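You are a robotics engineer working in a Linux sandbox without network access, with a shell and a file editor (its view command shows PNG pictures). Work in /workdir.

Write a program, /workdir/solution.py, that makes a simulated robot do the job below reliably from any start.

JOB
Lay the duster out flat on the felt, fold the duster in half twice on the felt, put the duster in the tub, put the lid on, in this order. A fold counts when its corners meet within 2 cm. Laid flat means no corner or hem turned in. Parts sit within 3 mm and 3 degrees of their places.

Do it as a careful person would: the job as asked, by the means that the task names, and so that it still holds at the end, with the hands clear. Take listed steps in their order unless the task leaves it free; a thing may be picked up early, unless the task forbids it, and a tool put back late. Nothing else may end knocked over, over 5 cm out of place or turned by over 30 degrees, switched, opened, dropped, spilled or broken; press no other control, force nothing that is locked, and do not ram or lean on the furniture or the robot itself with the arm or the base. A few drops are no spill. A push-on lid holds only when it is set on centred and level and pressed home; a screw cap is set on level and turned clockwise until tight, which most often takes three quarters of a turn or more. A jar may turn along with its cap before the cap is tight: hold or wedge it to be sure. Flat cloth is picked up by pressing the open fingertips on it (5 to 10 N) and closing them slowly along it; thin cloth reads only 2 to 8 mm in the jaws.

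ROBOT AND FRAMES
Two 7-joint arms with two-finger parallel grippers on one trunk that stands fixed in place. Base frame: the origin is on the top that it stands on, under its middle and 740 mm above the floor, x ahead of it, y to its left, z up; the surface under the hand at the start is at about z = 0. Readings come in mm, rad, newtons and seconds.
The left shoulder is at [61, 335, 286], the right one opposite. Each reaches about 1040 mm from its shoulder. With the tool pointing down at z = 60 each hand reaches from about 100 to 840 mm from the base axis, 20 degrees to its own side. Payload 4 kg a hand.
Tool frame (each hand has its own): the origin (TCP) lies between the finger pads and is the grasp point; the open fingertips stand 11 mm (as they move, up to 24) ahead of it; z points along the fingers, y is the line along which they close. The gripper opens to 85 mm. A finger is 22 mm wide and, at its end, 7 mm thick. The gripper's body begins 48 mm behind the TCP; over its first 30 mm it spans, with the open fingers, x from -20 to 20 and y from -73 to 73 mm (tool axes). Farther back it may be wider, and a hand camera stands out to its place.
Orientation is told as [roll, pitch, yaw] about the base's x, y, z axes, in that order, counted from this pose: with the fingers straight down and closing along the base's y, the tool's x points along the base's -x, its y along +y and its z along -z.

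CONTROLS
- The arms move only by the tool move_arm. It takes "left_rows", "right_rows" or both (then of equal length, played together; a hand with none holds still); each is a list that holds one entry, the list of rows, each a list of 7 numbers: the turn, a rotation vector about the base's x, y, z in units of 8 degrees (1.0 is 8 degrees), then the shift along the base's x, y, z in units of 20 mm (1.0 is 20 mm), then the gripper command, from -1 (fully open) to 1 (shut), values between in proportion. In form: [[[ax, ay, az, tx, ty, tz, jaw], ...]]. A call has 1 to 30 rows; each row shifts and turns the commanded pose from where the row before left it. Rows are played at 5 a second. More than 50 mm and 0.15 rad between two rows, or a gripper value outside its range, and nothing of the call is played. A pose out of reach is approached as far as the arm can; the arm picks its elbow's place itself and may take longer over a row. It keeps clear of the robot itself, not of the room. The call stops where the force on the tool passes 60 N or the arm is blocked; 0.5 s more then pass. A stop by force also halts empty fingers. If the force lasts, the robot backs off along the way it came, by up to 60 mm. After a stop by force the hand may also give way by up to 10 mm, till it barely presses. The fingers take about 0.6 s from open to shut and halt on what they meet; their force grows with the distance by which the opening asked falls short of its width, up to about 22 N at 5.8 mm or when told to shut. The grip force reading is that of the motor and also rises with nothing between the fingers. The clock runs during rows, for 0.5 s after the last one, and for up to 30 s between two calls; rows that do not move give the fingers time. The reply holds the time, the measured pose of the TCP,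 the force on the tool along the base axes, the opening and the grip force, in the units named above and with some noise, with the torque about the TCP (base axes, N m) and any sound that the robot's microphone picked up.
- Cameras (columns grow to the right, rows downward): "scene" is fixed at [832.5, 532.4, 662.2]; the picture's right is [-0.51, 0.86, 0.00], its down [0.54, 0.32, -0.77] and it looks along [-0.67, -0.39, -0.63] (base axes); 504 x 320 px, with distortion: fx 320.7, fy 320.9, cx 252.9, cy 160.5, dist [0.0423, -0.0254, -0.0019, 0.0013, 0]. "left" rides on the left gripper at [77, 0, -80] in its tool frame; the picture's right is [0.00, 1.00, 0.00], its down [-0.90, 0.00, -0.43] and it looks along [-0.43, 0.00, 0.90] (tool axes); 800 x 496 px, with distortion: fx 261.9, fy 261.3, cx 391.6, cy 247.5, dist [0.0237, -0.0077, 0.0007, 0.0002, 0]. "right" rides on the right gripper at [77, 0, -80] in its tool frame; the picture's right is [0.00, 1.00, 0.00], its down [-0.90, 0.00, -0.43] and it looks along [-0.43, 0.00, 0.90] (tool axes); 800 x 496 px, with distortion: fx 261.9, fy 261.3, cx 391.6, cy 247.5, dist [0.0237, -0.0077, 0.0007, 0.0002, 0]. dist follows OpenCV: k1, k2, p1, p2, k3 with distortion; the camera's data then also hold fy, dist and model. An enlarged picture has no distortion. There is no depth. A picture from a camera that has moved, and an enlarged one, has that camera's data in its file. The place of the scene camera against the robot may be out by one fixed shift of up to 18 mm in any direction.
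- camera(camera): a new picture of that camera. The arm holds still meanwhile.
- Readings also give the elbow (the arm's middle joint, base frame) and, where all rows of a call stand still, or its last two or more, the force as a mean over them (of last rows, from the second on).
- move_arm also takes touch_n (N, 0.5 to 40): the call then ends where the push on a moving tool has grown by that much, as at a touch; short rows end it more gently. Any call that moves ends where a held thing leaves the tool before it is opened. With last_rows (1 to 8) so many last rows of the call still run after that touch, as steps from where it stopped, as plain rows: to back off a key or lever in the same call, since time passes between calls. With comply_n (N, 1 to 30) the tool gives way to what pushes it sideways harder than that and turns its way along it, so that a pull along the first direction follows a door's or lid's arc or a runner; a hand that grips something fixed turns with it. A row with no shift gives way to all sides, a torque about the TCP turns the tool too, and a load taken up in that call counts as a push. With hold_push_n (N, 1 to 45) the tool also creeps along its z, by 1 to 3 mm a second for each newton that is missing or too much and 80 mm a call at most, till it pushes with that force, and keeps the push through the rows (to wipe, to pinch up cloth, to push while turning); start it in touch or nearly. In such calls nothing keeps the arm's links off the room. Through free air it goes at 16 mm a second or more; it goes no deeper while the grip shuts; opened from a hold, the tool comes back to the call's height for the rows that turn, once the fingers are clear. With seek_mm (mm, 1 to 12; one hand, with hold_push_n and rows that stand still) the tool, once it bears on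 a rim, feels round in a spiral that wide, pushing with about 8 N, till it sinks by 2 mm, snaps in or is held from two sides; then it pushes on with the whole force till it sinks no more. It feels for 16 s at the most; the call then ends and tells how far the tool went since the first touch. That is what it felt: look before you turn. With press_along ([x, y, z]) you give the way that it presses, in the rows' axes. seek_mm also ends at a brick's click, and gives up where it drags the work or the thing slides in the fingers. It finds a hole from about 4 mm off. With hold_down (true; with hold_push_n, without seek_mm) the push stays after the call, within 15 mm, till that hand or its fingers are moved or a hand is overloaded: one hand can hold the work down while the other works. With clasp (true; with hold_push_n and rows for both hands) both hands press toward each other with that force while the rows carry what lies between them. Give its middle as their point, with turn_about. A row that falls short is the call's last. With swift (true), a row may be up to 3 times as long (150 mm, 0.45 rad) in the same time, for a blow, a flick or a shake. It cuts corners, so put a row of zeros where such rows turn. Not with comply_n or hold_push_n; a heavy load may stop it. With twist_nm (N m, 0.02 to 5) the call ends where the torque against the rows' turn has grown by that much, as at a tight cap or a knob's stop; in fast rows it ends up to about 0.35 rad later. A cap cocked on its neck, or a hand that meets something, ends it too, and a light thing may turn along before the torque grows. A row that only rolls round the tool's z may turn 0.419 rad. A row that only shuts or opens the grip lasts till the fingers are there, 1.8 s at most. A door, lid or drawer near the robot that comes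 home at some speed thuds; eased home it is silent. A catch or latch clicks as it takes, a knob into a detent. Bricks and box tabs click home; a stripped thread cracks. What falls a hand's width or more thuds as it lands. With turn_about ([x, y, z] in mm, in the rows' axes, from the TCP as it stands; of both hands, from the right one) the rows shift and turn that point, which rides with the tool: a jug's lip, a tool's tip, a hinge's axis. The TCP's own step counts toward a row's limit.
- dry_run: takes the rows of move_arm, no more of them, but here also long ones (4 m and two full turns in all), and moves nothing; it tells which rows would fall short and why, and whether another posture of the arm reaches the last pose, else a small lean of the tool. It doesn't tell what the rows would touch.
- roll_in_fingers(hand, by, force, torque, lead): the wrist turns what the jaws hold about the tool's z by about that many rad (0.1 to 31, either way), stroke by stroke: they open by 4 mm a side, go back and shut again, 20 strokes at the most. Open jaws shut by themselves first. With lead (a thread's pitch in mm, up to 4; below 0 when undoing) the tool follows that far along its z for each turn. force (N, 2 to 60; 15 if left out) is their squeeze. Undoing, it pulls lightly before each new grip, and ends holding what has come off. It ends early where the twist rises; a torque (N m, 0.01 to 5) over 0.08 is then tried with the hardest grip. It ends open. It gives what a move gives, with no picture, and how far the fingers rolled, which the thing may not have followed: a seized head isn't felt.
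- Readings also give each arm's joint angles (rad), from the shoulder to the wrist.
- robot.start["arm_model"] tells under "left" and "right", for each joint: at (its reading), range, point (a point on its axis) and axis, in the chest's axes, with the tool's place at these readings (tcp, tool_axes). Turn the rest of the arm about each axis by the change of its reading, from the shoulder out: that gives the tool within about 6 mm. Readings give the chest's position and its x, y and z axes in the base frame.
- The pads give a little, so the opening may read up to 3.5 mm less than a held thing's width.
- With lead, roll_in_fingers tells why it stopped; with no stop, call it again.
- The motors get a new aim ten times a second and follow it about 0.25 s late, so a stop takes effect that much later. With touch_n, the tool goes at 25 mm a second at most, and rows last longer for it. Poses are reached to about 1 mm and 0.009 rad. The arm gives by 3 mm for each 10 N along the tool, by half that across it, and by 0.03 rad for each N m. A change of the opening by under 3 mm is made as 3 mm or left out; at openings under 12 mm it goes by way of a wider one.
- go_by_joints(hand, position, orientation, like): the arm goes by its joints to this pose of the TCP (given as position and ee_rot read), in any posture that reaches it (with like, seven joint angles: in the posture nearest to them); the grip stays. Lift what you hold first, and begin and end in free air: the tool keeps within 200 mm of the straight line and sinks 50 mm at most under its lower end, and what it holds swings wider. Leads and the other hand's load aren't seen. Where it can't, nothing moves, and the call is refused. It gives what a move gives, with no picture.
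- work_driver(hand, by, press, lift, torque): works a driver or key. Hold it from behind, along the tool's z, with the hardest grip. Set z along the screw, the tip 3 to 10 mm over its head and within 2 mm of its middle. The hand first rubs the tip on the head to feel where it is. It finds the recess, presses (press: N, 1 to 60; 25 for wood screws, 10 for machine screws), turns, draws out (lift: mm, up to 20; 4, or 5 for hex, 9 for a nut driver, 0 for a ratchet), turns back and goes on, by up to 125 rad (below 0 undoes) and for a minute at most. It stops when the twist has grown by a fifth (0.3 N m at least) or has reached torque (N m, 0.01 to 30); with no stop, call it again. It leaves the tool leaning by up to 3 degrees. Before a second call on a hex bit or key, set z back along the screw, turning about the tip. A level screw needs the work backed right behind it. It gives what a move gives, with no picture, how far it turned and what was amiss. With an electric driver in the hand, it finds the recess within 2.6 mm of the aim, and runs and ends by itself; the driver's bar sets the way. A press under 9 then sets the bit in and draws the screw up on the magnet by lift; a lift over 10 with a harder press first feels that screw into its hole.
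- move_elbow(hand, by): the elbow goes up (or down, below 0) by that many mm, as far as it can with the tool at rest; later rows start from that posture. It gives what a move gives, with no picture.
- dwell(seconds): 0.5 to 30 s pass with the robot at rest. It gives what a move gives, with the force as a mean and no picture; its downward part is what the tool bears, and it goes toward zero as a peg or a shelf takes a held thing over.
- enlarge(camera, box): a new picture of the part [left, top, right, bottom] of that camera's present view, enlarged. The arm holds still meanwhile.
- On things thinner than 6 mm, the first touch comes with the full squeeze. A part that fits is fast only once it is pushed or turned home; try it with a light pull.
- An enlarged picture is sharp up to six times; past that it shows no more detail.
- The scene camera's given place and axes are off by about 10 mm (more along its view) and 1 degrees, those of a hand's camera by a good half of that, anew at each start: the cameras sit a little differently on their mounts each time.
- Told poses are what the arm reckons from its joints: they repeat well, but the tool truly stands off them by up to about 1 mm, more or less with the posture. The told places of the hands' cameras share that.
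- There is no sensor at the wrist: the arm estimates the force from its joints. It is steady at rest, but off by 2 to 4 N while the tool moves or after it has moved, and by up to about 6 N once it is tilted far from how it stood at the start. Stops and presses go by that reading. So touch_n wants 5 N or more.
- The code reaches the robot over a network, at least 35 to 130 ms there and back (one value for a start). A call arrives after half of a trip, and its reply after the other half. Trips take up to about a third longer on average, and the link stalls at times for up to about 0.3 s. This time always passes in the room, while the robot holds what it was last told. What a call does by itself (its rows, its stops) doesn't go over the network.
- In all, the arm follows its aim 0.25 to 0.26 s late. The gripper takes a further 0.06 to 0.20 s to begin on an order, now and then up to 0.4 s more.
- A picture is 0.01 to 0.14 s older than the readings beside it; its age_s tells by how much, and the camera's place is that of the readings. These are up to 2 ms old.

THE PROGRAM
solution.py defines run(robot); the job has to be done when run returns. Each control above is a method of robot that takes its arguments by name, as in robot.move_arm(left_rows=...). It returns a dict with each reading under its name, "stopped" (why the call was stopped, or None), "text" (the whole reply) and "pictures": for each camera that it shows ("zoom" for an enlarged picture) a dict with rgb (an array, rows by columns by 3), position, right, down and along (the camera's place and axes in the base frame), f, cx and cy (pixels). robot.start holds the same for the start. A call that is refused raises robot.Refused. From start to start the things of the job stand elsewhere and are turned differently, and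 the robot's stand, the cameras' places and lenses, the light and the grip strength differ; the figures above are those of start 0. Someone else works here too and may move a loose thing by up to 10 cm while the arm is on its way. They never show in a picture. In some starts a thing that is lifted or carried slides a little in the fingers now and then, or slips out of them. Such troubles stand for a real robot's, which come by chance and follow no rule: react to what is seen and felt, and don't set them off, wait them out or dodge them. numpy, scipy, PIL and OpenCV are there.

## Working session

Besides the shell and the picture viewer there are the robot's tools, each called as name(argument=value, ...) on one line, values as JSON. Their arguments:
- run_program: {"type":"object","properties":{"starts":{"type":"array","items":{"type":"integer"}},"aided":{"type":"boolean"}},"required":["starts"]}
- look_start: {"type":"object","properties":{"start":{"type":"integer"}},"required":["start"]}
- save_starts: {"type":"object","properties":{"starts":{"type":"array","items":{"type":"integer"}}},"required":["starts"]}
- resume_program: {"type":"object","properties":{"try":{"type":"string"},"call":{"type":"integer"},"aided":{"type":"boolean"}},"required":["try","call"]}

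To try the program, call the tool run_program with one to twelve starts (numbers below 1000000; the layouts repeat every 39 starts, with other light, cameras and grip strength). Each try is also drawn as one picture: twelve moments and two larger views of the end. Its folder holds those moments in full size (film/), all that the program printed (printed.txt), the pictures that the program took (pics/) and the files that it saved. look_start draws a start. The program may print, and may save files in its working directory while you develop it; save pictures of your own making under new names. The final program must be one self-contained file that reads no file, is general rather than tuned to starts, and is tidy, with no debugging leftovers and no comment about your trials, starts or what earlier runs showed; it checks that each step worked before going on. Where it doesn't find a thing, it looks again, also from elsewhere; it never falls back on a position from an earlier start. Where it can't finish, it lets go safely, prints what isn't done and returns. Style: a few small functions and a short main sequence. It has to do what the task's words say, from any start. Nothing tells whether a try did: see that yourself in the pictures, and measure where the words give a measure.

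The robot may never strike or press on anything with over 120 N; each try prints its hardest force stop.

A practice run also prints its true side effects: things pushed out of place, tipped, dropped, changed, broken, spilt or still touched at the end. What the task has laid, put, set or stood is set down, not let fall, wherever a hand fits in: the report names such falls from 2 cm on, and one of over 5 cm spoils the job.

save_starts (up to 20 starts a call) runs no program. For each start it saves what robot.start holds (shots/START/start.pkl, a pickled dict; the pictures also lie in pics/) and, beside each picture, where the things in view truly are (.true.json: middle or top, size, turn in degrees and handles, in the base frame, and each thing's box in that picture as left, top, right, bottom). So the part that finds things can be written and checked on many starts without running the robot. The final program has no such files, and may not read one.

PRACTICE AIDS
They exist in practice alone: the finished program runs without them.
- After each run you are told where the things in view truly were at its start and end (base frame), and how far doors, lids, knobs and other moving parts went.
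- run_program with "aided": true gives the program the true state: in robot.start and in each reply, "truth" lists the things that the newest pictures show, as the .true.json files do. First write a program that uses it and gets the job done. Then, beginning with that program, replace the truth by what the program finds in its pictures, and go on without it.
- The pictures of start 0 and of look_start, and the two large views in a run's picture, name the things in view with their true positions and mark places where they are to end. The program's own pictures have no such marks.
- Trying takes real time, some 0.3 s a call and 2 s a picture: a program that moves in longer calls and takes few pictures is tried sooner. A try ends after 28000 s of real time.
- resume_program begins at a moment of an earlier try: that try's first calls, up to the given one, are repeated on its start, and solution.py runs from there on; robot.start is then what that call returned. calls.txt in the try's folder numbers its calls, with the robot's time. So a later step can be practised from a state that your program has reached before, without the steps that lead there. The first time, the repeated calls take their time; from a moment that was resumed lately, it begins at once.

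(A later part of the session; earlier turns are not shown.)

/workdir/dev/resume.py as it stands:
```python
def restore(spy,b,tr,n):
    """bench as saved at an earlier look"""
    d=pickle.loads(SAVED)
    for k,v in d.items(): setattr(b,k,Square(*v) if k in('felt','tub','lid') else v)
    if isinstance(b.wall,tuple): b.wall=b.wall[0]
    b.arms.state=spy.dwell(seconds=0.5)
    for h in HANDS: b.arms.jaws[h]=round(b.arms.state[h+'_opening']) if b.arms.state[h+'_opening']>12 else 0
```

```bash
cd /workdir; cat src/f_tub.py; cat src/z_dev.py; cat dev/ed.py dev/build.sh
```

```text
# ---------------------------------------------------------------- the tub

# The folded corner's way along a diagonal of the tub, as (ahead of its middle, toward the first crease, height)s.
TUB_LAY = ((-200, 32, 30), (-165, 32, 70), (-100, 32, 72), (-20, 22, 70), (45, 12, 58), (72, 8, 34), (76, 8, 14))
TUB_LEANS = [complex(ahead, aside) for aside in (0, 0.15, -0.15, 0.3, -0.3) for ahead in (0.2, 0.4, 0, -0.2)]
ROUGH_LEANS = [0.3, 0.2 + 0.25j, 0.2 - 0.25j]
BITE_WIDTH, DRAWBAR = 40, 90


def run_up(bench, grip, goal, way):
    """(cost, the fingers' places, their turns) for towing the duster like a trailer, to arrive at the goal heading that way."""
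    ahead, t, found = -grip.inward, np.linspace(0, 1, 9)[:, None], []
    start, end = grip.at - DRAWBAR * ahead, goal - DRAWBAR * way
    for handle in (20, 45, 85, 140):
        controls = np.array([start, start + handle * ahead, end - handle * way, end])
        track = (t ** np.arange(4) * (1 - t) ** np.arange(3, -1, -1) * [1, 3, 3, 1]) @ controls
        headings = unit((t ** np.arange(3) * (1 - t) ** np.arange(2, -1, -1) * [1, 2, 1]) @ np.diff(controls) + 1e-6)
        places, turns = track + DRAWBAR * headings, np.unwrap(np.angle(headings / ahead))
        slews = abs(np.angle(np.diff(places) / (headings[1:] + headings[:-1])))
        cost = abs(np.diff(places)) @ (1 / 400 + np.maximum(slews - 0.6, 0) ** 2 / 30)
        cost += clutter(bench, np.r_[track + 45j * headings, track - 45j * headings, places[:-1]], 150) / 16
        found.append((cost, places, turns))
    return min(found, key=cost_of)


def tub_path(bench, pose, places, turns, lay, lean):
    """Tows the duster to the tub (8 stops), and draws it over the rim and down inside."""
    over_lid = outside(bench.lid, places) < 25
    tow = [Pose(at, 30 + 18 * high, pose.yaw + turn, pose.lean + (lean - pose.lean) * share)
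           for at, high, turn, share in zip(places, over_lid, turns, np.linspace(0, 0.7, len(places)))]
    return tow[1:] + [Pose(at, z, tow[-1].yaw, lean) for at, z in lay[1:]]


def stowing_plan(bench, tip, to_first, to_second, leans):
    """(cost, hand, pinching pose, path) for the easiest way to take the duster to the tub by its folded corner."""
    ahead, side = unit(to_first + to_second), 1j * np.sign((to_first / to_second).imag)
    grip, best = Grip(tip + ahead * (6 * side - 16), -ahead), (3 * OUT, None, None, None)
    pinches = [(hand, *bench.stance(hand, Pose(grip.at, 0, yaw, 0.03 * grip.inward), SIDE_LEAN * np.exp(1j * yaw)))
               for hand in HANDS for yaw in wound(hand, grip.at, np.angle(ahead * np.array([1j, -1j])))]
    for way in bench.tub.axis * unit(1 + 1j) * QUARTERS:
        lay = [(bench.tub.at + way * (s + aside * side), z) for s, aside, z in TUB_LAY]
        tow_cost, *tow = run_up(bench, grip, lay[0][0], way)
        for (hand, pinch_cost, pose), lean in product(pinches, leans):
            cost = tow_cost + pinch_cost + 20 * abs(pose.lean) ** 2 + 15 * lean.imag ** 2 + 3 * (lean.real - 0.25) ** 2
            if cost < best[0]:
                path = tub_path(bench, pose, *tow, lay, way * lean)
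                cost += max(bench.strain(hand, path[k]) for k in (3, 9, -1))
                best = min(best, (cost, hand, pose, path), key=cost_of)
    return best


def stow(bench, ring, to_first, to_second):
    """Takes the corner where both creases meet, from which no layer can fall away, and slides the duster into the tub."""
    arms, quad, ahead = bench.arms, quad_of(ring), unit(to_first + to_second)
    corner, bench.tub = quad[np.argmax(along(quad, ahead))], bench.measure(TUB, bench.tub)
    _, hand, pose, path = stowing_plan(bench, corner + ahead * along(ring - corner, ahead).max(), to_first, to_second, TUB_LEANS)
    if not hand:
        raise Hitch('no hand reaches both the duster and the tub')
    path = [{hand: stop} for stop in path]
    hover(bench, {hand: pose}, BITE_WIDTH, path, ring)
    pinch(bench, {hand: pose}, 9, [-ahead * (BITE_WIDTH / 2 - 3)])
    arms.follow([raised(arms.poses([hand]), 14)] + path[:9], 18)
    if strayed(bench.picture(hand), TUB, bench.tub) and not bench.hitches:
        arms.follow([raised(path[7], -15)], 18)
        raise Hitch('the tub has been moved')
    arms.follow(path[9:-2], 18)
    if arms.feel(path[-2:], 5, 12) and arms.pose(hand).z > 25:
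        raise Hitch('the hand met the tub')
    arms.set_jaws([hand], 24)
    arms.follow([raised(arms.poses([hand]), 70)], 20)


def tub_contents(bench):
    """The outline of the duster if most of it lies in the tub, else None."""
    bench.tub = bench.measure(FULL_TUB, bench.tub)
    ring = duster_ring([bench.view], bench.tub.at, 200, 1.2, bench.felt, None)
    return ring if ring is not None and outside(bench.tub, ring.mean()) < 0 else None


def lies_neatly(bench, ring):
    """Whether the duster is still folded to a square, and nowhere reaches up to the rim."""
    sides, (foot, height) = cv2.minAreaRect(np.float32(np.c_[ring.real, ring.imag]))[1], bench.view.eye()
    at_rim = ring + (foot - ring) * (TUB.top - 6) / height
    return outside(bench.tub, at_rim).max() < -2 and HALF - 28 < min(sides) and max(sides) < HALF + 18 and area(ring) > 0.86 * np.prod(sides)


def fetch_out(bench, ring):
    """Lifts the duster out of the tub and lays it on the felt."""
    middle = bench.tub.at + (ring.mean() - bench.tub.at) * min(1, 25 / abs(ring.mean() - bench.tub.at))
    moves = [(0, Move([Grip(middle, way)], ahead, bench.drape)) for way in bench.tub.axis * QUARTERS[:2] for ahead in QUARTERS]
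    move, poses, path = best_move(bench, moves)
    hover(bench, raised(poses, 14), BITE_WIDTH, path)
    pinch(bench, raised(poses, 14), 8)
    draw_down(bench, hang(bench, poses, move.ahead, move.lay)[1])


def fold_and_stow(bench):
    """Takes each step only when the pictures show that the one before it worked; else it begins anew."""
    creases, stowed = [], False
    while bench.has_time():
        try:
            ring = tub_contents(bench) if stowed else None
            if ring is not None:
                if len(creases) == 2 and lies_neatly(bench, ring):
                    return
                creases = []
                fetch_out(bench, ring)
            ring, stowed = bench.outline(), False
            if bench.hitches > 4:
                creases = []
            if len(creases) == 2 and is_folded(bench, ring, creases[1], HALF):
                stowed = True
                stow(bench, ring, *creases)
            elif len(creases) == 1 and is_folded(bench, ring, creases[0], DUSTER_SIDE):
                creases = fold_again(bench, ring, creases[0])
            elif creases:
                creases, askew = [], creases
                unfold(bench, ring, askew)
            else:
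                creases = [fold_once(bench, flatten(bench, ring))]
            bench.hitches = 0
        except Hitch:
            set_down(bench)
    raise Hitch('it does not come to lie folded in the tub')


# ---------------------------------------------------------------- the lid

KNOB = 28
ASKEW_LID = LID._replace(top=33)


def sized_up(view, kind, seen):
    """The true place of a level lid that was looked for at the kind's height, and its true height, from its apparent size."""
    (foot, height), scale = view.eye(), kind.side / seen.side
    return Square(foot + (seen.at - foot) * scale, seen.axis, kind.side), height - (height - kind.top) * scale


def lid_pose(view, around):
    """The lid, the height of its top's middle and the way that it slopes up, from its four corners; None unless all are seen."""
    points, (foot, height) = grid(around, 240, 1.2), view.eye()
    ring = ring_of(view.read(view.shows(LID), points, ASKEW_LID.top) > 0.5, points, 1.2)
    if ring is None:
        return None
    quad = quad_of(ring)

    def misses(x):
        corners = x[:3] + tilt(complex(*x[4:])).apply(xyz(LID.side / 2 * (1 + 1j) * QUARTERS * np.exp(1j * x[3]), 0))
        gaps = foot + (corners[:, :2] @ [1, 1j] - foot) * (height - ASKEW_LID.top) / (height - corners[:, 2]) - quad
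        return np.r_[gaps.real, gaps.imag]
    fit = least_squares(misses, [*xyz(quad.mean(), ASKEW_LID.top), np.angle((quad[0] - quad.mean()) / (1 + 1j)), 0, 0])
    if abs(fit.fun).max() < 5:
        return Square(complex(*fit.x[:2]), np.exp(1j * fit.x[3]), LID.side), fit.x[2], complex(*fit.x[4:])


def find_lid(bench):
    """The lid, the height of its top and its slope: on the table, on the tub, or leaning on something."""
    for _ in range(6):
        view = bench.look_down(bench.lid.at, 270, bench.lid.axis)
        lid, top, slope = lid_pose(view, bench.lid.at) or (None, 0, 0)
        if lid and abs(lid.at - bench.lid.at) < 35:
            kind = LID._replace(top=top)
            exact = abs(slope) < 0.06 and refine([view], kind, lid)
            return (*sized_up(view, kind, exact), 0) if exact else (lid, top, slope)
        bench.lid = lid or search([view], ASKEW_LID, bench.lid.at, 130) or search(bench.all_views(), ASKEW_LID, bench.felt.at, 550) or bench.tub
    raise Hitch('the lid is not to be seen')


def moved_with(pose, lid, goal, about=0):
    """The hand's pose that puts the lid square on the goal's place, by a turn of about that much."""
    turn = about + np.angle((goal.axis / lid.axis / np.exp(1j * about)) ** 4) / 4
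    return Pose(goal.at + (pose.at - lid.at) * np.exp(1j * turn), pose.z, pose.yaw + turn, pose.lean * np.exp(1j * turn))


def lid_plan(bench, top, slope, goal):
    """The hand, its pose at the knob just over the lid's plate, and its turn for taking the lid to the goal."""
    lid, found = bench.lid, []
    for hand, heading, lean, quarter in product(HANDS, np.exp(1j * np.arange(12) * np.pi / 6), SIDE_LEAN, QUARTERS):
        turn = np.angle(goal.axis * quarter / lid.axis)
        if abs(turn) < 2:
            knob = Pose(lid.at - 12 * slope, top + 14 + 11 * abs(lean) + 20 * abs(slope), wound(hand, lid.at, np.angle(heading)), lean * heading)
            take = backed_off(knob, -12)
            put = moved_with(take, lid, goal, turn)
            strain = max(bench.strain(hand, pose._replace(z=110)) for pose in (take, between(take, put, 0.5), put))
            found.append((strain + 12 * lean ** 2 + abs(turn) / 2 + 25 * abs(along(slope, 1j * heading)), hand, take, turn))
    return min(found, key=cost_of)[1:]


def grip_knob(bench, hand, take, top, slope):
    """Lowers the open fingers round the knob, while a level lid is seen to stay, and shuts them."""
    arms = bench.arms
    arms.jaws[hand] = 66
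    bench.go({hand: backed_off(take, 55)})
    for back in (30, 0):
        seen = bench.lid if slope else locate(bench.picture(hand), LID._replace(top=top), bench.lid.at, 130)
        if not seen or abs(seen.at - bench.lid.at) > 5 + 4 * bench.hitches:
            raise Hitch('the lid has been moved')
        arms.feel([{hand: backed_off(take, back)}], 5, 9)
    arms.set_jaws([hand], KNOB + 6)
    arms.set_jaws([hand], 0)
    if abs(arms.state[hand + '_opening'] - KNOB) > 5:
        raise Hitch('the knob was missed')


def carry_lid(bench, hand, goal, turn, slope=0):
    pose = bench.arms.pose(hand)
    clear = pose._replace(z=max(pose.z + 10, 82) + 135 * abs(slope))
    bench.arms.follow([{hand: clear}, {hand: moved_with(clear, bench.lid, goal, turn)}], 20)
    bench.lid = goal


def press_lid_home(bench, hand):
    """Squares the held lid over the tub by sight and presses it down; tells whether it came to the height of its seat."""
    arms, pose, view = bench.arms, bench.arms.pose(hand), bench.picture(hand)
    kind = LID._replace(top=pose.z - 3)
    lid, top = sized_up(view, kind, locate(view, kind, pose.at, 30) or bench.tub._replace(side=LID.side))
    home = moved_with(pose, lid, bench.tub)._replace(z=pose.z - top + SEATED_LID.top)
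    arms.follow([{hand: home._replace(z=home.z + 14)}], 15)
    arms.feel([{hand: home._replace(z=home.z - 9)}], 3, 15)
    if 3.5 < arms.pose(hand).z - home.z < 10:
        arms.play({hand: [[0] * 6 + [1]] * 2}, hold_push_n=15, seek_mm=5, press_along=[0, 0, -1])
    return arms.holds(hand) and arms.pose(hand).z - home.z < 3.5


def let_go(bench):
    """Sets down what is held, opens the fingers and draws low hands back."""
    arms = bench.arms
    for hand in HANDS:
        if arms.holds(hand) and arms.state[hand + '_contact_force'][2] < 8:
            arms.feel([{hand: arms.pose(hand)._replace(z=6)}], 5, 9)
        if arms.jaws[hand] < 60:
            arms.set_jaws([hand], 60)
        if arms.pose(hand).z < 100:
            arms.play(arms.rows([{hand: backed_off(arms.pose(hand), 50)}], 25, 0.14))


def put_lid_on(bench):
    """Seats the lid on the tub; where it does not go home it is laid on the felt, and tub and lid are measured anew."""
    aside, seated = Square(bench.middle, bench.felt.axis, LID.side), False
    for bench.hitches in np.arange(14) // 3:
        with suppress(Hitch):
            bench.lid, top, slope = find_lid(bench)
            if seated and not slope and abs(top - SEATED_LID.top) < 5 and abs(bench.lid.at - bench.tub.at) < 15:
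                return
            seated, on_table = False, top < 20 and not slope
            if on_table:
                bench.tub = bench.measure(FULL_TUB, bench.tub)
            hand, take, turn = lid_plan(bench, top, slope, bench.tub if on_table else aside)
            grip_knob(bench, hand, take, top, slope)
            if on_table:
                carry_lid(bench, hand, bench.tub, turn)
                seated, turn = press_lid_home(bench, hand), 0
            if not seated:
                carry_lid(bench, hand, aside, turn, slope)
        let_go(bench)
    raise Hitch('it does not go home')


def run(robot):
    bench = Bench(robot)
    for step, undone in ((survey, 'nothing is done'), (fold_and_stow, 'the duster is not put away and the lid is not on'),
                         (put_lid_on, 'the lid is not on')):
        try:
            step(bench)
        except (Hitch, robot.Refused) as hitch:
            print(f'Unfinished, {undone}: {hitch}.')
            return let_go(bench)
    print('The duster lies folded in the tub and the lid is on.')


# ---- dev tail
import time, pickle, sys, traceback
T0=time.time(); REC=[]
def log(*a,out=False):
    t=f"[{time.time()-T0:.0f}] "+' '.join(str(x).replace("np.float64","").replace("np.complex128","") for x in a)
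    open('log.txt','a').write(t+'\n')
    if out: print(t)
def fmt(p): return f'({p.at.real:.0f},{p.at.imag:.0f},{p.z:.0f} y{np.degrees(p.yaw):.0f} l{np.degrees(abs(p.lean)):.0f})'
def fmts(P): return ' '.join(h[0]+fmt(p) for h,p in P.items())
class Spy:
    def __init__(s,r): SPY[:]=[s]; s.r=r; s.start=r.start; s.Refused=r.Refused; s.truth={}; s.n=0; s.t=0
    def __getattr__(s,name):
        f=getattr(s.r,name)
        def g(**k):
            s.n+=1
            if s.t>LIMIT: raise SystemError('time limit')
            try: r=f(**k)
            except s.Refused as e: log(s.n,'REFUSED',name,e); raise
            if r.get("t",s.t)-s.t>14: log(s.n,"LONG",name,round(r["t"]-s.t,1))
            s.last=r
            s.t=r.get("t",s.t)
            if name in('camera','enlarge'): s.truth.update({t['name']:t for t in r.get('truth',[])})
            if name=='dry_run':
                for key in r:
                    if 'fall short' in key: log(s.n,'dry',key[:5],r[key].split("(",1)[-1][:60])
            elif r.get('stopped'): log(s.n,'touch' if 'as much as' in r['stopped'] else 'STOP',r['stopped'][11:30 if 'as much as' in r['stopped'] else 100])
            if name=='move_elbow': log(s.n,'elbow',k['hand'],r[k['hand']+'_elbow'])
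            return r
        return g
def sq(q): return None if not q else f'({q.at.real:.1f},{q.at.imag:.1f} {np.degrees(np.angle(q.axis)):.1f} {q.side:.1f})'
def save(): pickle.dump(REC,open('rec.pkl','wb'))
_bm=best_move
def best_move(bench,moves):
    t=time.time(); r=_bm(bench,moves); d=[c for c,m in moves if m is r[0]][0]
    log(f'  move V3 doubt {d:.1f}',fmts(r[1]),'->',fmts(r[2][-1]),f'{time.time()-t:.1f}s'); REC[-1]['grips']=[g.at for g in r[0].grips]; REC[-1]['tag']=REC[-1].get('tag','')+f' {len(r[1])}h'; save(); return r
_st=stretch
def stretch(bench,sure):
    a=bench.arms; s0=abs(a.pose('left').at-a.pose('right').at); _st(bench,sure); r=abs(a.pose("left").at-a.pose("right").at); log(f"  stretch {int(sure)} {s0:.0f}->{r:.0f}",a.state['left_opening'],a.state['right_opening']); return r
_pi=pinch
def pinch(bench,*a,**k):
    r=_pi(bench,*a,**k); A=bench.arms; log('  pinched n',bench.robot.n,[(h[0],A.state[h+'_opening'],round(A.pose(h).z,1),A.state[h+'_contact_force'][2]) for h in HANDS if A.jaws[h]==0]); return r
_ld=Bench.look_down
def look_down(s,*a,**k): s.lastview=_ld(s,*a,**k); return s.lastview
Bench.look_down=look_down
_ol=Bench.outline
def outline(b):
    ring=_ol(b); spy=b.robot
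    d=spy.truth.get('duster',{}); cs=corners_of(ring); v=b.ringview
    P=grid(ring.mean(),260,1.0,b.felt.axis)[::-1]
    REC.append(dict(ring=ring,truth=d,img=v.read(v.rgb,P,2).astype(np.uint8),P0=P[0,0],ax=b.felt.axis,n=spy.n)); save()
    pickle.dump({k:v for k,v in vars(b).items() if k in('wall','mounts','duster','last_held','middle')} | {k:tuple(getattr(b,k)) for k in ('felt','tub','lid')},open(f'bench{spy.n}.pkl','wb'))
    log(f'#{len(REC)} n{spy.n} t{spy.t:.0f} area {area(ring)/297**2:.3f} open',d.get('lies_open'),[(round(np.degrees(c.angle)),round(c.blunt)) for c in cs] if len(cs)<6 else len(cs))
    return ring
Bench.outline=outline
_run=run
def run(robot):
    spy=Spy(robot); b=Bench(spy)
    try: test(spy,b) if 'test' in globals() else _run(spy)
    except Exception as e:
        log('EXC',repr(e),[(f.name,f.lineno) for f in traceback.extract_tb(e.__traceback__)][1:],out=True)
    log('end t',spy.t,'calls',spy.n,[round(area(r['ring'])/297**2,2) for r in REC],out=True)

def wrap(name,show):
    f=globals()[name]
    def g(*a,**k):
        t=time.time(); r=f(*a,**k); log(' ',name,show(r,*a),f'{time.time()-t:.0f}s'); return r
    globals()[name]=g
wrap('best_fold',lambda r,*a:fmts(r[0])+' -> '+fmts(fold_path(*r)[-1]))
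wrap('lid_plan',lambda r,*a:r[0]+fmt(r[1])+f' turn {r[2]:.2f}')
wrap('fold_spots',lambda r,*a:f'{len(r)} best {r[0][0]:.1f}' if r else 'none')
def corners4(b):
    d=b.robot.truth.get('duster')
    if d: C=np.array(d['own_corners']); return [round(np.linalg.norm(C[i]-C[j])) for i,j in ((0,1),(1,2),(2,3),(3,0),(0,2),(1,3))]
_if=is_folded
def is_folded(b,ring,way,width):
    r=_if(b,ring,way,width); quad=facing(ring,way); local=(ring-quad[:2].mean())/(1j*unit(quad[1]-quad[0]))
    REC[-1].setdefault('checks',[]).append((way,width,r)); save()
    log(f'  folded? {width:.0f} {int(r)} n{b.robot.n} len {local.real.max():.0f} wid {np.ptp(local.imag):.0f} way {np.degrees(np.angle(way)):.0f}',corners4(b),relq(b,ring.mean(),way),out=abs(area(ring)/HALF/width-1)<0.4); return r
_sd=set_down
def set_down(b): log('HITCH',b.robot.n,sys.exc_info()[1],out=True); _sd(b)

wrap('locate',lambda r,v,k,at,*a:f'{k.name} {k.top:.0f} {sq(r)} off {abs(r.at-at) if r else -1:.1f}')
wrap('sized_up',lambda r,*a:f'{sq(r[0])} top {r[1]:.1f}')
wrap('lid_pose',lambda r,*a:r and f'{sq(r[0])} top {r[1]:.1f} slope {r[2]:.3f}')
wrap('press_lid_home',lambda r,b,h,*a:f'{r} {fmt(b.arms.pose(h))} F{b.arms.state[h+"_contact_force"]} n{b.robot.n}')
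_ln=lies_neatly
def lies_neatly(b,ring):
    P=grid(b.tub.at,260,1.0,b.tub.axis)[::-1]; REC.append(dict(ring=ring,truth=b.robot.truth.get('duster',{}),img=b.view.read(b.view.rgb,P,2).astype(np.uint8),P0=P[0,0],ax=b.tub.axis,n=b.robot.n,tag='tub')); save()
    r=_ln(b,ring); sd=cv2.minAreaRect(np.float32(np.c_[ring.real,ring.imag]))[1]
    log(f'  neat? {int(r)} n{b.robot.n} {sd[0]:.0f}x{sd[1]:.0f} fill {area(ring)/np.prod(sd):.2f} out {outside(b.tub,ring).max():.0f} rim {outside(b.tub,ring+(complex(*b.view.frame(b.view.mount)[0][:2])-ring)*44/b.view.frame(b.view.mount)[0][2]).max():.1f}',corners4(b),out=True); return r
_hi=Hitch.__init__
def hi(s,m):
    _hi(s,m); log('hitch:',m,[f.name for f in traceback.extract_stack()[-5:-1]],SPY[0].n if SPY else '',*([SPY[0].last['text'].replace('\n',' | ')[:900]] if 'get there' in m else []))
Hitch.__init__=hi
SPY=[]

LIMIT=800
_sw=stow
def stow(b,ring,*a):
    sp=stowing_plan
    def sp2(*aa):
        r=sp(*aa); log(f'  stow plan {r[0]:.1f}',r[1],r[1] and fmt(r[2]),r[1] and fmt(r[3][7]),r[1] and fmt(r[3][-1]),out=True); return r
    globals()['stowing_plan']=sp2
    try: _sw(b,ring,*a)
    finally: globals()['stowing_plan']=sp
_sm=smooth
def smooth(b,ring): log('  smooth n',b.robot.n); REC[-1]['tag']='smooth'; _sm(b,ring)

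_kt=Bench.keep_track
def kt(b,view):
    b.ringview=view; t,l=b.tub,b.lid; _kt(b,view)
    if (t,l)!=(b.tub,b.lid): log('  TRACK tub',round(abs(t.at-b.tub.at)),'lid',round(abs(l.at-b.lid.at)),out=True)
Bench.keep_track=kt

_so=sweep_out
def sweep_out(b,c): log('  sweep n',b.robot.n,round(c.blunt)); REC[-1]['tag']='sweep'; _so(b,c)
_to=turn_over
def turn_over(b,*a): log('  turn n',b.robot.n); REC[-1]['tag']='turn'; _to(b,*a)
_th=try_hold
def try_hold(b,hands,w):
    A=b.arms; pl=A.play; got=[]
    def play(*a,**k):
        r=pl(*a,**k); got.append([(h[0],A.state[h+'_opening']) for h in hands]); return r
    A.play=play
    try: _th(b,hands,w)
    finally: del A.play; log('  tried',got[0])
_wo=wipe_off
def wipe_off(b,w):
    A=b.arms; log('  wipe',[(h[0],A.state[h+'_opening'],fmt(A.pose(h))) for h in b.creeps]); _wo(b,w)


def relq(b,at,way):
    d=b.robot.truth.get('duster')
    if d: Q=(np.array(d['own_corners'])@[1,1j,0]-at)/way; return sorted((round(q.imag),round(q.real)) for q in Q)
_cs=corner_seen
def corner_seen(b,h,near,inw,reach):
    r=_cs(b,h,near,inw,reach); d=b.robot.truth.get('duster'); t=''
    if d: C=np.array(d['own_corners']); Z=C@[1,1j,0]; k=np.argsort(abs(Z-r))[:2]; t=[(np.round((Z[i]-r)/-inw),int(C[i,2])) for i in k if abs(Z[i]-r)<30]
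    log('  corner',h,h in b.mounts,'n',b.robot.n,'vs plan',np.round((r-near)/-inw),'true-seen',t); return r

ID={}
def tcs(b): d=b.robot.truth.get('duster'); return None if not d else np.array(d['own_corners'])@[1,1j,0]
_lf=lay_far_half
def lay_far_half(b,*a):
    Z=tcs(b)
    if Z is not None: ID['outer']=[int(np.argmin(abs(Z-p.at))) for p in b.arms.poses().values()]
    return _lf(b,*a)
def order(): return sorted(range(4),key=lambda k:((k not in ID['bottom'])*2+((k in ID['outer'])!=(k in ID['bottom']))))
_tr=take_crease
def take_crease(b,poses,ahead,width):
    Z0=tcs(b); at,fo=[p.at for p in poses.values()]; ac=unit(fo-at)
    if Z0 is not None:
        ID['bottom']=[k for k in range(4) if along(Z0[k]-at,ahead)>0]; ID.setdefault('outer',[max(ks,key=lambda k:b.robot.truth['duster']['own_corners'][k][2]) for ks in (ID['bottom'],[k for k in range(4) if k not in ID['bottom']])])
    f=lambda Z:None if Z is None else [(round(along(Z[k]-at,ahead)),round(along(Z[k]-at,ac))) for k in order()]
    wo=wipe_off
    def tell(tag):
        b.robot.camera(camera='scene'); log(f'  crease {tag} n{b.robot.n} w{width} s{ID.get("shift")}',[(h[0],b.arms.state[h+'_opening'],round(abs(p.lean),2)) for h,p in poses.items()],f(Z0),'->',f(tcs(b)),out=True)
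    globals()['wipe_off']=lambda *a:(tell('MISS'),wo(*a))
    try: held=_tr(b,poses,ahead,width)
    finally: globals()['wipe_off']=wo
    tell('ok'); return held
_fa=fold_again
def fold_again(b,*a):
    global CREASE_PINCHES
    if 'VARY' in globals(): CREASE_PINCHES=[VARY[np.random.default_rng(int(time.time()*1000)).integers(len(VARY))]]
    ID['shift']=CREASE_PINCHES[b.hitches%len(CREASE_PINCHES)][1]
    r=_fa(b,*a); ID['creases']=r; return r
def layers(b,ring):
    Z=tcs(b)
    if Z is None or 'creases' not in ID: return ''
    u,v=ID['creases']; D=abs(Z[:,None]-Z[None]).max(); tip=Z.mean()
    return f'SPREAD {D:.0f} '+str([(round(along(tip-Z[k],v)),round(along(tip-Z[k],u))) for k in order()])
_if2=is_folded
def is_folded(b,ring,way,width):
    r=_if2(b,ring,way,width)
    if width<200:
        log('  packet',int(r),f's{ID.get("shift")}',layers(b,ring),out=True)
        p=b.robot.start['pictures']['scene'] if 'scene' in b.robot.start.get('pictures',{}) else b.robot.camera(camera='scene')['pictures']['scene']
        d=xyz(ring.mean(),5)-p['position']; q=d@p['along']; u=p['cx']+p['f']*(d@p['right'])/q; v=p['cy']+p['f']*(d@p['down'])/q; h=max(42,p['f']*115/q)
        try: cv2.imwrite(f'x{b.robot.n:04d}_packet.png',np.asarray(b.robot.enlarge(camera='scene',box=[int(max(0,u-h)),int(max(0,v-h*.64)),int(min(504,u+h)),int(min(320,v+h*.64))])['pictures']['zoom']['rgb'])[...,::-1])
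        except b.robot.Refused: pass
        if b.robot.t<FORCE and ID.get('stowed') : return False
    return r
_ln2=lies_neatly
def lies_neatly(b,ring):
    r=_ln2(b,ring); ID['stowed']=True; Z=tcs(b)
    if Z is not None: log(f'  tubbed {int(r)} SPREAD {abs(Z[:,None]-Z[None]).max():.0f}',out=True)
    return r and b.robot.t>FORCE
FORCE=0
LIMIT=1500
import re
def sub(f,a,b,n=1):
    p='/workdir/src/'+f+'.py'; s=open(p).read(); assert s.count(a)>=1,(f,a); assert n!=1 or s.count(a)==1,(f,a,s.count(a)); open(p,'w').write(s.replace(a,b))
def func(f,name,new):
    p='/workdir/src/'+f+'.py'; s=open(p).read(); m=re.search(r'^def '+name+r'\(.*?(?=^\S|\Z)',s[:],re.S|re.M)
    i=s.index('\ndef '+name+'(')+1; m=re.search(r'\n\n\n(?=\S)',s[i:]); j=i+m.start() if m else len(s.rstrip('\n'))
    open(p,'w').write(s[:i]+new.strip('\n')+s[j:] if new.strip() else s[:i]+s[j+3:])
#!/bin/bash
cd /workdir/src; cat a_head.py b_vision.py c_motion.py d_bench.py $(ls e_*.py f_*.py 2>/dev/null) z_dev.py $1 > /workdir/solution.py; python -c "exec(open('/workdir/solution.py').read())"
```

```bash
cd /workdir; cat dev/roc.py; python dev/roc.py | head -70; ls dev; ls runs | tail -30
```

```text
import glob,pickle,sys,numpy as np,cv2
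src=''.join(open(f'/workdir/src/{f}.py').read() for f in ('a_head','b_vision','c_motion','d_bench','e_cloth','f_fold','f_tub')); exec(src)
rows=[]
for p in sorted(glob.glob('/workdir/runs/*/rec.pkl')):
    try: R=pickle.load(open(p,'rb'))
    except Exception as e: continue
    for r in R:
        for way,width,ok in r.get('checks',[]):
            if width<200 and r['truth'] and 'own_corners' in r['truth']:
                ring=r['ring']; C=np.array(r['truth']['own_corners']); Z=C@[1,1j,0]
                D=np.linalg.norm(C[:,None]-C[None],axis=2).max()
                quad=facing(ring,way); local=(ring-quad[:2].mean())/(1j*unit(quad[1]-quad[0]))
                rows.append((D,p.split('/')[3],r['n'],local.real.max(),np.ptp(local.imag),area(ring)/148.5**2,ok,r,way))
rows.sort(key=lambda r:r[0])
for r in rows:
    if r[0]<75: print(f'{r[0]:4.0f} {r[1]:14s} n{r[2]:<4d} len {r[3]:.0f} wid {r[4]:.0f} area {r[5]:.2f} ok {int(r[6])}')
print(len(rows)); pickle.dump(rows,open('/tmp/roc.pkl','wb'))
   7 075_start2     n25   len 152 wid 159 area 1.02 ok 1
  15 132_start98    n256  len 156 wid 155 area 1.03 ok 1
  15 132_start98    n272  len 156 wid 155 area 1.03 ok 1
  15 132_start98    n288  len 156 wid 154 area 1.03 ok 1
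  16 098_start41    n354  len 151 wid 154 area 1.00 ok 1
  16 097_start17    n371  len 152 wid 154 area 1.01 ok 1
  17 138_start148   n557  len 153 wid 153 area 1.01 ok 1
  18 098_start41    n335  len 155 wid 151 area 1.01 ok 1
  18 132_start92    n177  len 151 wid 152 area 1.01 ok 1
  19 133_start61    n23   len 151 wid 150 area 1.01 ok 1
  19 121_start61    n24   len 151 wid 152 area 1.01 ok 1
  19 122_start61    n5    len 151 wid 151 area 1.00 ok 1
  19 123_start61    n5    len 151 wid 151 area 1.00 ok 1
  19 124_start61    n5    len 151 wid 151 area 1.00 ok 1
  19 125_start61    n5    len 151 wid 151 area 1.00 ok 1
  19 126_start61    n5    len 151 wid 151 area 1.00 ok 1
  19 127_start61    n5    len 151 wid 151 area 1.00 ok 1
  19 128_start61    n5    len 151 wid 151 area 1.00 ok 1
  19 131_start61    n5    len 151 wid 151 area 1.00 ok 1
  19 133_start61    n5    len 151 wid 151 area 1.00 ok 1
  19 098_start41    n373  len 151 wid 164 area 0.99 ok 0
  19 133_start61    n14   len 151 wid 150 area 1.01 ok 1
  19 080_start10    n274  len 152 wid 161 area 1.01 ok 1
  19 080_start10    n297  len 147 wid 163 area 0.94 ok 1
  20 133_start61    n41   len 151 wid 151 area 1.01 ok 1
  20 133_start61    n32   len 151 wid 150 area 1.01 ok 1
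  20 138_start126   n481  len 149 wid 162 area 1.02 ok 0
  21 098_start39    n499  len 152 wid 154 area 1.00 ok 1
  21 138_start137   n307  len 153 wid 151 area 0.98 ok 1
  21 108_start61    n49   len 161 wid 149 area 1.02 ok 0
  22 080_start10    n320  len 146 wid 166 area 0.93 ok 0
  27 098_start46    n287  len 151 wid 160 area 1.02 ok 1
  28 132_start104   n154  len 150 wid 150 area 0.96 ok 1
  29 098_start61    n417  len 157 wid 158 area 1.00 ok 1
  29 098_start61    n436  len 159 wid 163 area 1.02 ok 0
  30 098_start51    n236  len 147 wid 160 area 0.96 ok 1
  32 098_start51    n256  len 151 wid 164 area 0.99 ok 0
  33 098_start59    n357  len 160 wid 165 area 0.99 ok 0
  33 138_start119   n104  len 154 wid 171 area 1.09 ok 0
  34 138_start129   n649  len 156 wid 171 area 1.08 ok 0
  36 098_start59    n338  len 158 wid 162 area 0.98 ok 1
  38 138_start136   n285  len 160 wid 160 area 1.06 ok 0
  39 138_start143   n370  len 155 wid 167 area 1.07 ok 0
  40 138_start122   n310  len 153 wid 163 area 1.04 ok 0
  44 132_start83    n218  len 152 wid 164 area 1.04 ok 0
  46 138_start143   n129  len 182 wid 158 area 1.07 ok 0
  48 096_start10    n293  len 153 wid 165 area 1.09 ok 0
  51 098_start56    n240  len 165 wid 164 area 1.02 ok 0
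  52 098_start60    n364  len 169 wid 166 area 1.03 ok 0
  57 106_start61    n47   len 155 wid 160 area 0.98 ok 1
  58 098_start55    n308  len 161 wid 161 area 0.97 ok 0
  58 098_start55    n288  len 149 wid 154 area 0.92 ok 1
  59 142_start119   n64   len 163 wid 163 area 1.09 ok 0
  70 138_start136   n574  len 167 wid 170 area 1.07 ok 0
  74 138_start129   n152  len 171 wid 182 area 1.15 ok 0
  74 113_start61    n24   len 165 wid 184 area 1.09 ok 0
  74 098_start51    n400  len 178 wid 173 area 1.08 ok 0
  75 138_start143   n541  len 179 wid 167 area 1.11 ok 0
75
__pycache__
both.py
build.sh
chain.py
col.py
common.py
crn.py
crn2.py
cs.py
e1.py
e10.py
e11.py
e12.py
e13.py
e14.py
e15.py
e16.py
e16f.py
e17.py
e17f.py
e18.py
e19.py
e2.py
e20.py
e20f.py
e3.py
e4.py
e5.py
e6.py
e7.py
e8.py
e9.py
ed.py
enh.py
fa.py
fe.py
flt.py
fv.py
g1.py
g10.py
g2.py
g3.py
g4.py
g5.py
g6.py
g7.py
g8.py
g9.py
h1.py
h11.py
hc.py
held.py
hq.py
k.py
k1.py
k2.py
l1.py
l2.py
l3.py
last.sh
lg.sh
lib.py
mast.py
mock.py
mont.py
multi.py
o.sh
ov.py
p.sh
p1.py
picn.py
pinchdata.py
pk.py
plan.py
r1.py
r2.py
r3.py
rec.py
rect.py
res.sh
resume.py
roc.py
s1.py
see.sh
seq.py
sheet.py
t1.py
t2.py
t3.py
t3_.py
t4.py
t4_.py
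t5_.py
tk.py
v.sh
x.py
x1.py
x2.py
x3.py
x4.py
x5.py
x6.py
x7.py
y1.py
y2.py
y3.py
y4.py
y5.py
z1.py
zoomc.py
132_start83
132_start85
132_start87
132_start92
132_start94
132_start98
133_start61
134_start61
135_start61
136_start61
137_start61
138_start119
138_start121
138_start122
138_start124
138_start126
138_start129
138_start134
138_start136
138_start137
138_start143
138_start145
138_start148
139_start119
140_start119
141_start119
142_start119
143_start119
144_start119
145_start119
```

```bash
cd /workdir; grep -h -E "crease (ok|MISS)|packet|tubbed" runs/138_*/log.txt | cut -c1-260 | head -90; cat dev/g3.py dev/multi.py dev/l2.py
```

```text
[347]   crease ok n96 w50 s3 [('r', 3.6, (0.0)), ('l', 2.9, (0.22))] [(143, -13), (152, -12), (-143, -9), (-143, -15)] -> [(137, -21), (151, -20), (-102, -3), (-95, -12)]
[399]   packet 0 s3 SPREAD 33 [(-10, 14), (6, 12), (2, -17), (1, -10)]
[1846]   crease ok n523 w44 s0 [('l', 1.9, (0.0)), ('r', 3.6, (0.34))] [(143, -10), (147, -2), (-143, -7), (-143, -21)] -> [(143, -13), (148, -4), (-109, -9), (-106, -28)]
[1902]   packet 0 s0 SPREAD 80 [(-19, 32), (-1, -31), (22, -37), (-2, 36)]
[858]   crease ok n302 w50 s3 [('l', 2.0, (0.0)), ('r', 2.4, (0.22))] [(138, -9), (153, -11), (-136, -12), (-140, -8)] -> [(139, -5), (154, -8), (-105, 8), (-101, 6)]
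[892]   packet 0 s3 SPREAD 38 [(-22, 11), (6, 10), (9, -11), (7, -10)]
[1287]   crease ok n472 w44 s6 [('l', 3.5, (0.0)), ('r', 1.5, (0.22))] [(147, -12), (153, -10), (-138, -11), (-135, -16)] -> [(149, -3), (153, -5), (-99, -6), (-96, -13)]
[1345]   packet 0 s6 SPREAD 20 [(-5, 9), (9, 6), (-2, -10), (-2, -5)]
[463]   crease ok n144 w50 s6 [('l', 10.5, (0.0)), ('r', 2.8, (0.22))] [(153, -4), (149, 9), (-134, 3), (-140, -4)] -> [(155, -4), (155, 16), (-99, 17), (-98, -6)]
[505]   packet 0 s6 SPREAD 74 [(-3, 31), (-11, -39), (18, -26), (-4, 34)]
[2460]   crease ok n641 w50 s3 [('l', 2.8, (0.0)), ('r', 2.5, (0.22))] [(153, 7), (144, -9), (-142, -5), (-136, 4)] -> [(154, 13), (148, 0), (-105, 5), (-89, 6)]
[2517]   packet 0 s3 SPREAD 34 [(-10, 14), (8, 8), (11, -12), (-8, -10)]
[890]   crease ok n341 w44 s3 [('l', 3.2, (0.0)), ('r', 3.2, (0.22))] [(139, 22), (147, -7), (-142, -10), (-145, -9)] -> [(139, 17), (145, -10), (-110, -8), (-111, -7)]
[1831]   crease ok n602 w44 s0 [('l', 3.6, (0.0)), ('r', 2.4, (0.22))] [(137, 17), (141, -2), (-144, -13), (-146, 2)] -> [(136, 34), (145, 13), (-113, -7), (-110, 4)]
[390]   crease ok n120 w38 s3 [('r', 1.7, (0.0)), ('l', 2.3, (0.22))] [(127, 6), (141, -9), (-137, 0), (-161, 45)] -> [(129, -7), (147, -6), (-109, -5), (-135, 42)]
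[421]   packet 0 s3 SPREAD 76 [(-29, 24), (2, 1), (4, 6), (24, -31)]
[931]   crease ok n277 w44 s9 [('r', 3.2, (0.0)), ('l', 3.5, (0.22))] [(151, 13), (152, -2), (-134, -6), (-136, -14)] -> [(149, 1), (158, 0), (-97, -3), (-97, -12)]
[966]   packet 0 s9 SPREAD 35 [(-13, 4), (22, -2), (-5, -6), (-4, 4)]
[1938]   crease ok n566 w50 s6 [('r', 8.4, (0.0)), ('l', 3.2, (0.22))] [(150, 0), (153, -6), (-142, -2), (-129, -3)] -> [(154, 12), (155, 7), (-102, 4), (-91, 4)]
[1983]   packet 0 s6 SPREAD 70 [(3, 33), (-12, -36), (19, -21), (-10, 24)]
[977]   crease ok n299 w44 s6 [('l', 2.8, (0.0)), ('r', 2.4, (0.34))] [(151, -16), (149, -11), (-143, -10), (-135, -12)] -> [(152, -11), (149, -10), (-110, -7), (-97, -10)]
[1006]   packet 1 s6 SPREAD 18 [(-8, -1), (3, -1), (10, 0), (-5, 2)]
[1076]   tubbed 1 SPREAD 19
[336]   crease ok n121 w44 s6 [('r', 1.6, (0.0)), ('l', 3.6, (0.22))] [(145, -8), (153, -11), (-137, -11), (-142, -7)] -> [(152, -6), (162, -7), (-99, -9), (-98, -7)]
[373]   packet 0 s6 SPREAD 46 [(-19, -4), (27, -4), (4, -2), (-11, 10)]
[1119]   crease ok n362 w44 s0 [('r', 3.6, (0.0)), ('l', 2.0, (0.22))] [(137, -23), (145, -11), (-145, -7), (-143, 3)] -> [(140, -15), (149, 3), (-111, 5), (-102, 14)]
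[1151]   packet 0 s0 SPREAD 37 [(-17, 21), (6, -6), (11, -4), (0, -12)]
[1802]   crease ok n533 w44 s3 [('r', 2.0, (0.0)), ('l', 2.4, (0.22))] [(145, -5), (148, -13), (-136, -12), (-146, -1)] -> [(148, 1), (152, -6), (-128, 13), (-112, 0)]
[1846]   packet 0 s3 SPREAD 75 [(-12, 33), (-11, -38), (24, -30), (-1, 36)]
[1279]   crease ok n385 w38 s3 [('l', 2.6, (0.0)), ('r', 2.6, (0.22))] [(146, -17), (145, -9), (-142, -3), (-139, -15)] -> [(151, -14), (151, 4), (-128, 18), (-101, -7)]
[1339]   packet 0 s3 SPREAD 92 [(-3, 32), (3, -45), (22, -31), (-22, 43)]
[576]   crease ok n183 w44 s6 [('l', 2.4, (0.0)), ('r', 2.8, (0.34))] [(150, -11), (151, -8), (-140, -9), (-122, -3)] -> [(148, -12), (150, -9), (-130, 22), (-109, 16)]
[619]   packet 0 s6 SPREAD 112 [(-13, 50), (-23, -29), (43, -46), (-7, 25)]
[1850]   crease ok n549 w50 s3 [('r', 2.4, (0.0)), ('l', 12.0, (0.22))] [(149, -6), (145, -8), (-139, -13), (-139, -6)] -> [(154, -6), (150, -8), (-105, -6), (-91, -5)]
[1894]   packet 1 s3 SPREAD 17 [(-3, 6), (4, 2), (8, -2), (-9, -6)]
[1989]   tubbed 1 SPREAD 23
def stage(b,tag,at,z=20,size=330):
    snap(b,tag,at+22-28j,size,z); Q=tc(b); log(tag,[tuple(int(x) for x in q) for q in Q],meet(b.robot),[b.arms.state[h+'_opening'] for h in HANDS],out=True)
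_wo2=wipe_off
def wipe_off(b,w):
    _wo2(b,w); stage(b,'free',b.duster,size=400)
_rc2=release_crease
def release_crease(b):
    _rc2(b); stage(b,'free',b.duster)
_tr2=take_crease
def take_crease(b,p,*a):
    r=_tr2(b,p,*a); stage(b,'ridge',b.duster); return r
def longway(ring,b):
    """the way to the spine or crease, from the true corners"""
    q=quad_of(ring); C=(tc(b)@[1,1j,0]).mean(); ways=[-1j*unit(y-x) for x,y in zip(q,np.roll(q,-1))]
    return max(ways,key=lambda w:along(ring.mean()-C,w))
FROM,TO=0,3
CREASE=None
def test(spy,b):
    restore(spy,b,0,0); ring=b.outline()
    if FROM==0: way=fold_once(b,ring); ring=b.outline()
    else: way=longway(ring,b) if FROM==1 else CREASE
    if FROM<=1:
        is_folded(b,ring,way,297)
        if TO==1: return
        way=fold_again(b,ring,way); ring=b.outline()
    is_folded(b,ring,way[1],148.5)
    if TO==2: return
    stow(b,ring,*way); stage(b,'in',b.tub.at,20,300); ring=tub_contents(b); lies_neatly(b,ring)
    if TO==4: put_lid_on(b)
# multi.py harness.py 'params' TRY/N ... : build a program that resumes from any of these moments
import sys,subprocess,pickle
h,par,pts=sys.argv[1],sys.argv[2],sys.argv[3:]
S={}
for p in pts:
    tr,n=p.split('/'); n,_,bn=n.partition(':'); S[p]=(open(f'/workdir/runs/{tr}/bench{bn or n}.pkl','rb').read(),[l for l in open(f'/workdir/runs/{tr}/calls.txt') if l.split()[0].rstrip(':.')==n][0])
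import re
T={k:(v[0],float(re.search(r't\s*=?\s*([0-9.]+)',v[1]).group(1)) if re.search(r'\bt\s*=?\s*([0-9.]+)',v[1]) else float(re.findall(r'[0-9]+\.[0-9]+',v[1])[0])) for k,v in S.items()}
print({k:v[1] for k,v in T.items()})
tail=f'POINTS={T!r}\n'+open('/workdir/dev/resume.py').read().replace("d=pickle.loads(SAVED)","t=spy.dwell(seconds=0.5)['t']; key=min(POINTS,key=lambda k:abs(POINTS[k][1]-t)); KEY[:]=[key]; d=pickle.loads(POINTS[key][0]); log(key,t)")+'KEY=[]\nLIMIT=5000\n'+open('/workdir/dev/common.py').read()+open('/workdir/dev/'+h).read()+'\n'+par+'\n'
open('/tmp/res_tail.py','w').write(tail); subprocess.run(['/workdir/dev/build.sh','/tmp/res_tail.py'])
def longway(ring,b):
    q=quad_of(ring); C=(tc(b)@[1,1j,0]).mean(); ways=[-1j*unit(y-x) for x,y in zip(q,np.roll(q,-1))]
    return max(ways,key=lambda w:along(ring.mean()-C,w))
TESTS=[(36,26,5,.24),(42,36,5,0),(30,24,7,.24),(42,32,5,.24)]
def test(spy,b):
    restore(spy,b,0,0); ring=b.outline(); A=b.arms; way=longway(ring,b)
    for depth,w,F,lean in TESTS:
        q=facing(ring,-way); ins=[unit(unit(q[1]-q[0])+unit(q[3]-q[0])),unit(unit(q[0]-q[1])+unit(q[2]-q[1]))]
        P=pinch_stances(b,[Grip(c+depth*i,i) for c,i in zip(q,ins)])[0][1]
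        P={h:p if abs(p.lean)>0.1 or not lean else touching({h:min((p._replace(lean=s*lean*np.exp(1j*p.yaw)) for s in (1,-1)),key=lambda p:b.strain(h,p))})[h] for h,p in P.items()}
        hover(b,P,w)
        touch_down(b,P); A.rub(dict.fromkeys(P,0),0,F,4); b.creeps=dict.fromkeys(P,0); r0={h:A.state[h+'_opening'] for h in P}
        D=A.poses(); A.play(A.rows([shifted(raised(D,35),way*15),shifted(raised(D,60),way*35)],15,0.14)); spy.camera(camera='scene'); Q=tc(b); Z=Q@[1,1j,0]
        log(depth,w,F,[(h[0],round(abs(P[h].lean),2),r0[h],A.state[h+'_opening'],sorted(int(Q[k,2]) for k in np.argsort(abs(Z-D[h].at))[:2])) for h in P],out=True)
        snap(b,'up',middle_of(D),420)
        A.play(A.rows([shifted(raised(D,35),-way*5),shifted(raised(D,10),-way*5),raised(D,2)],15,0.14)); wipe_off(b,w+4)
        ring=b.outline()
```

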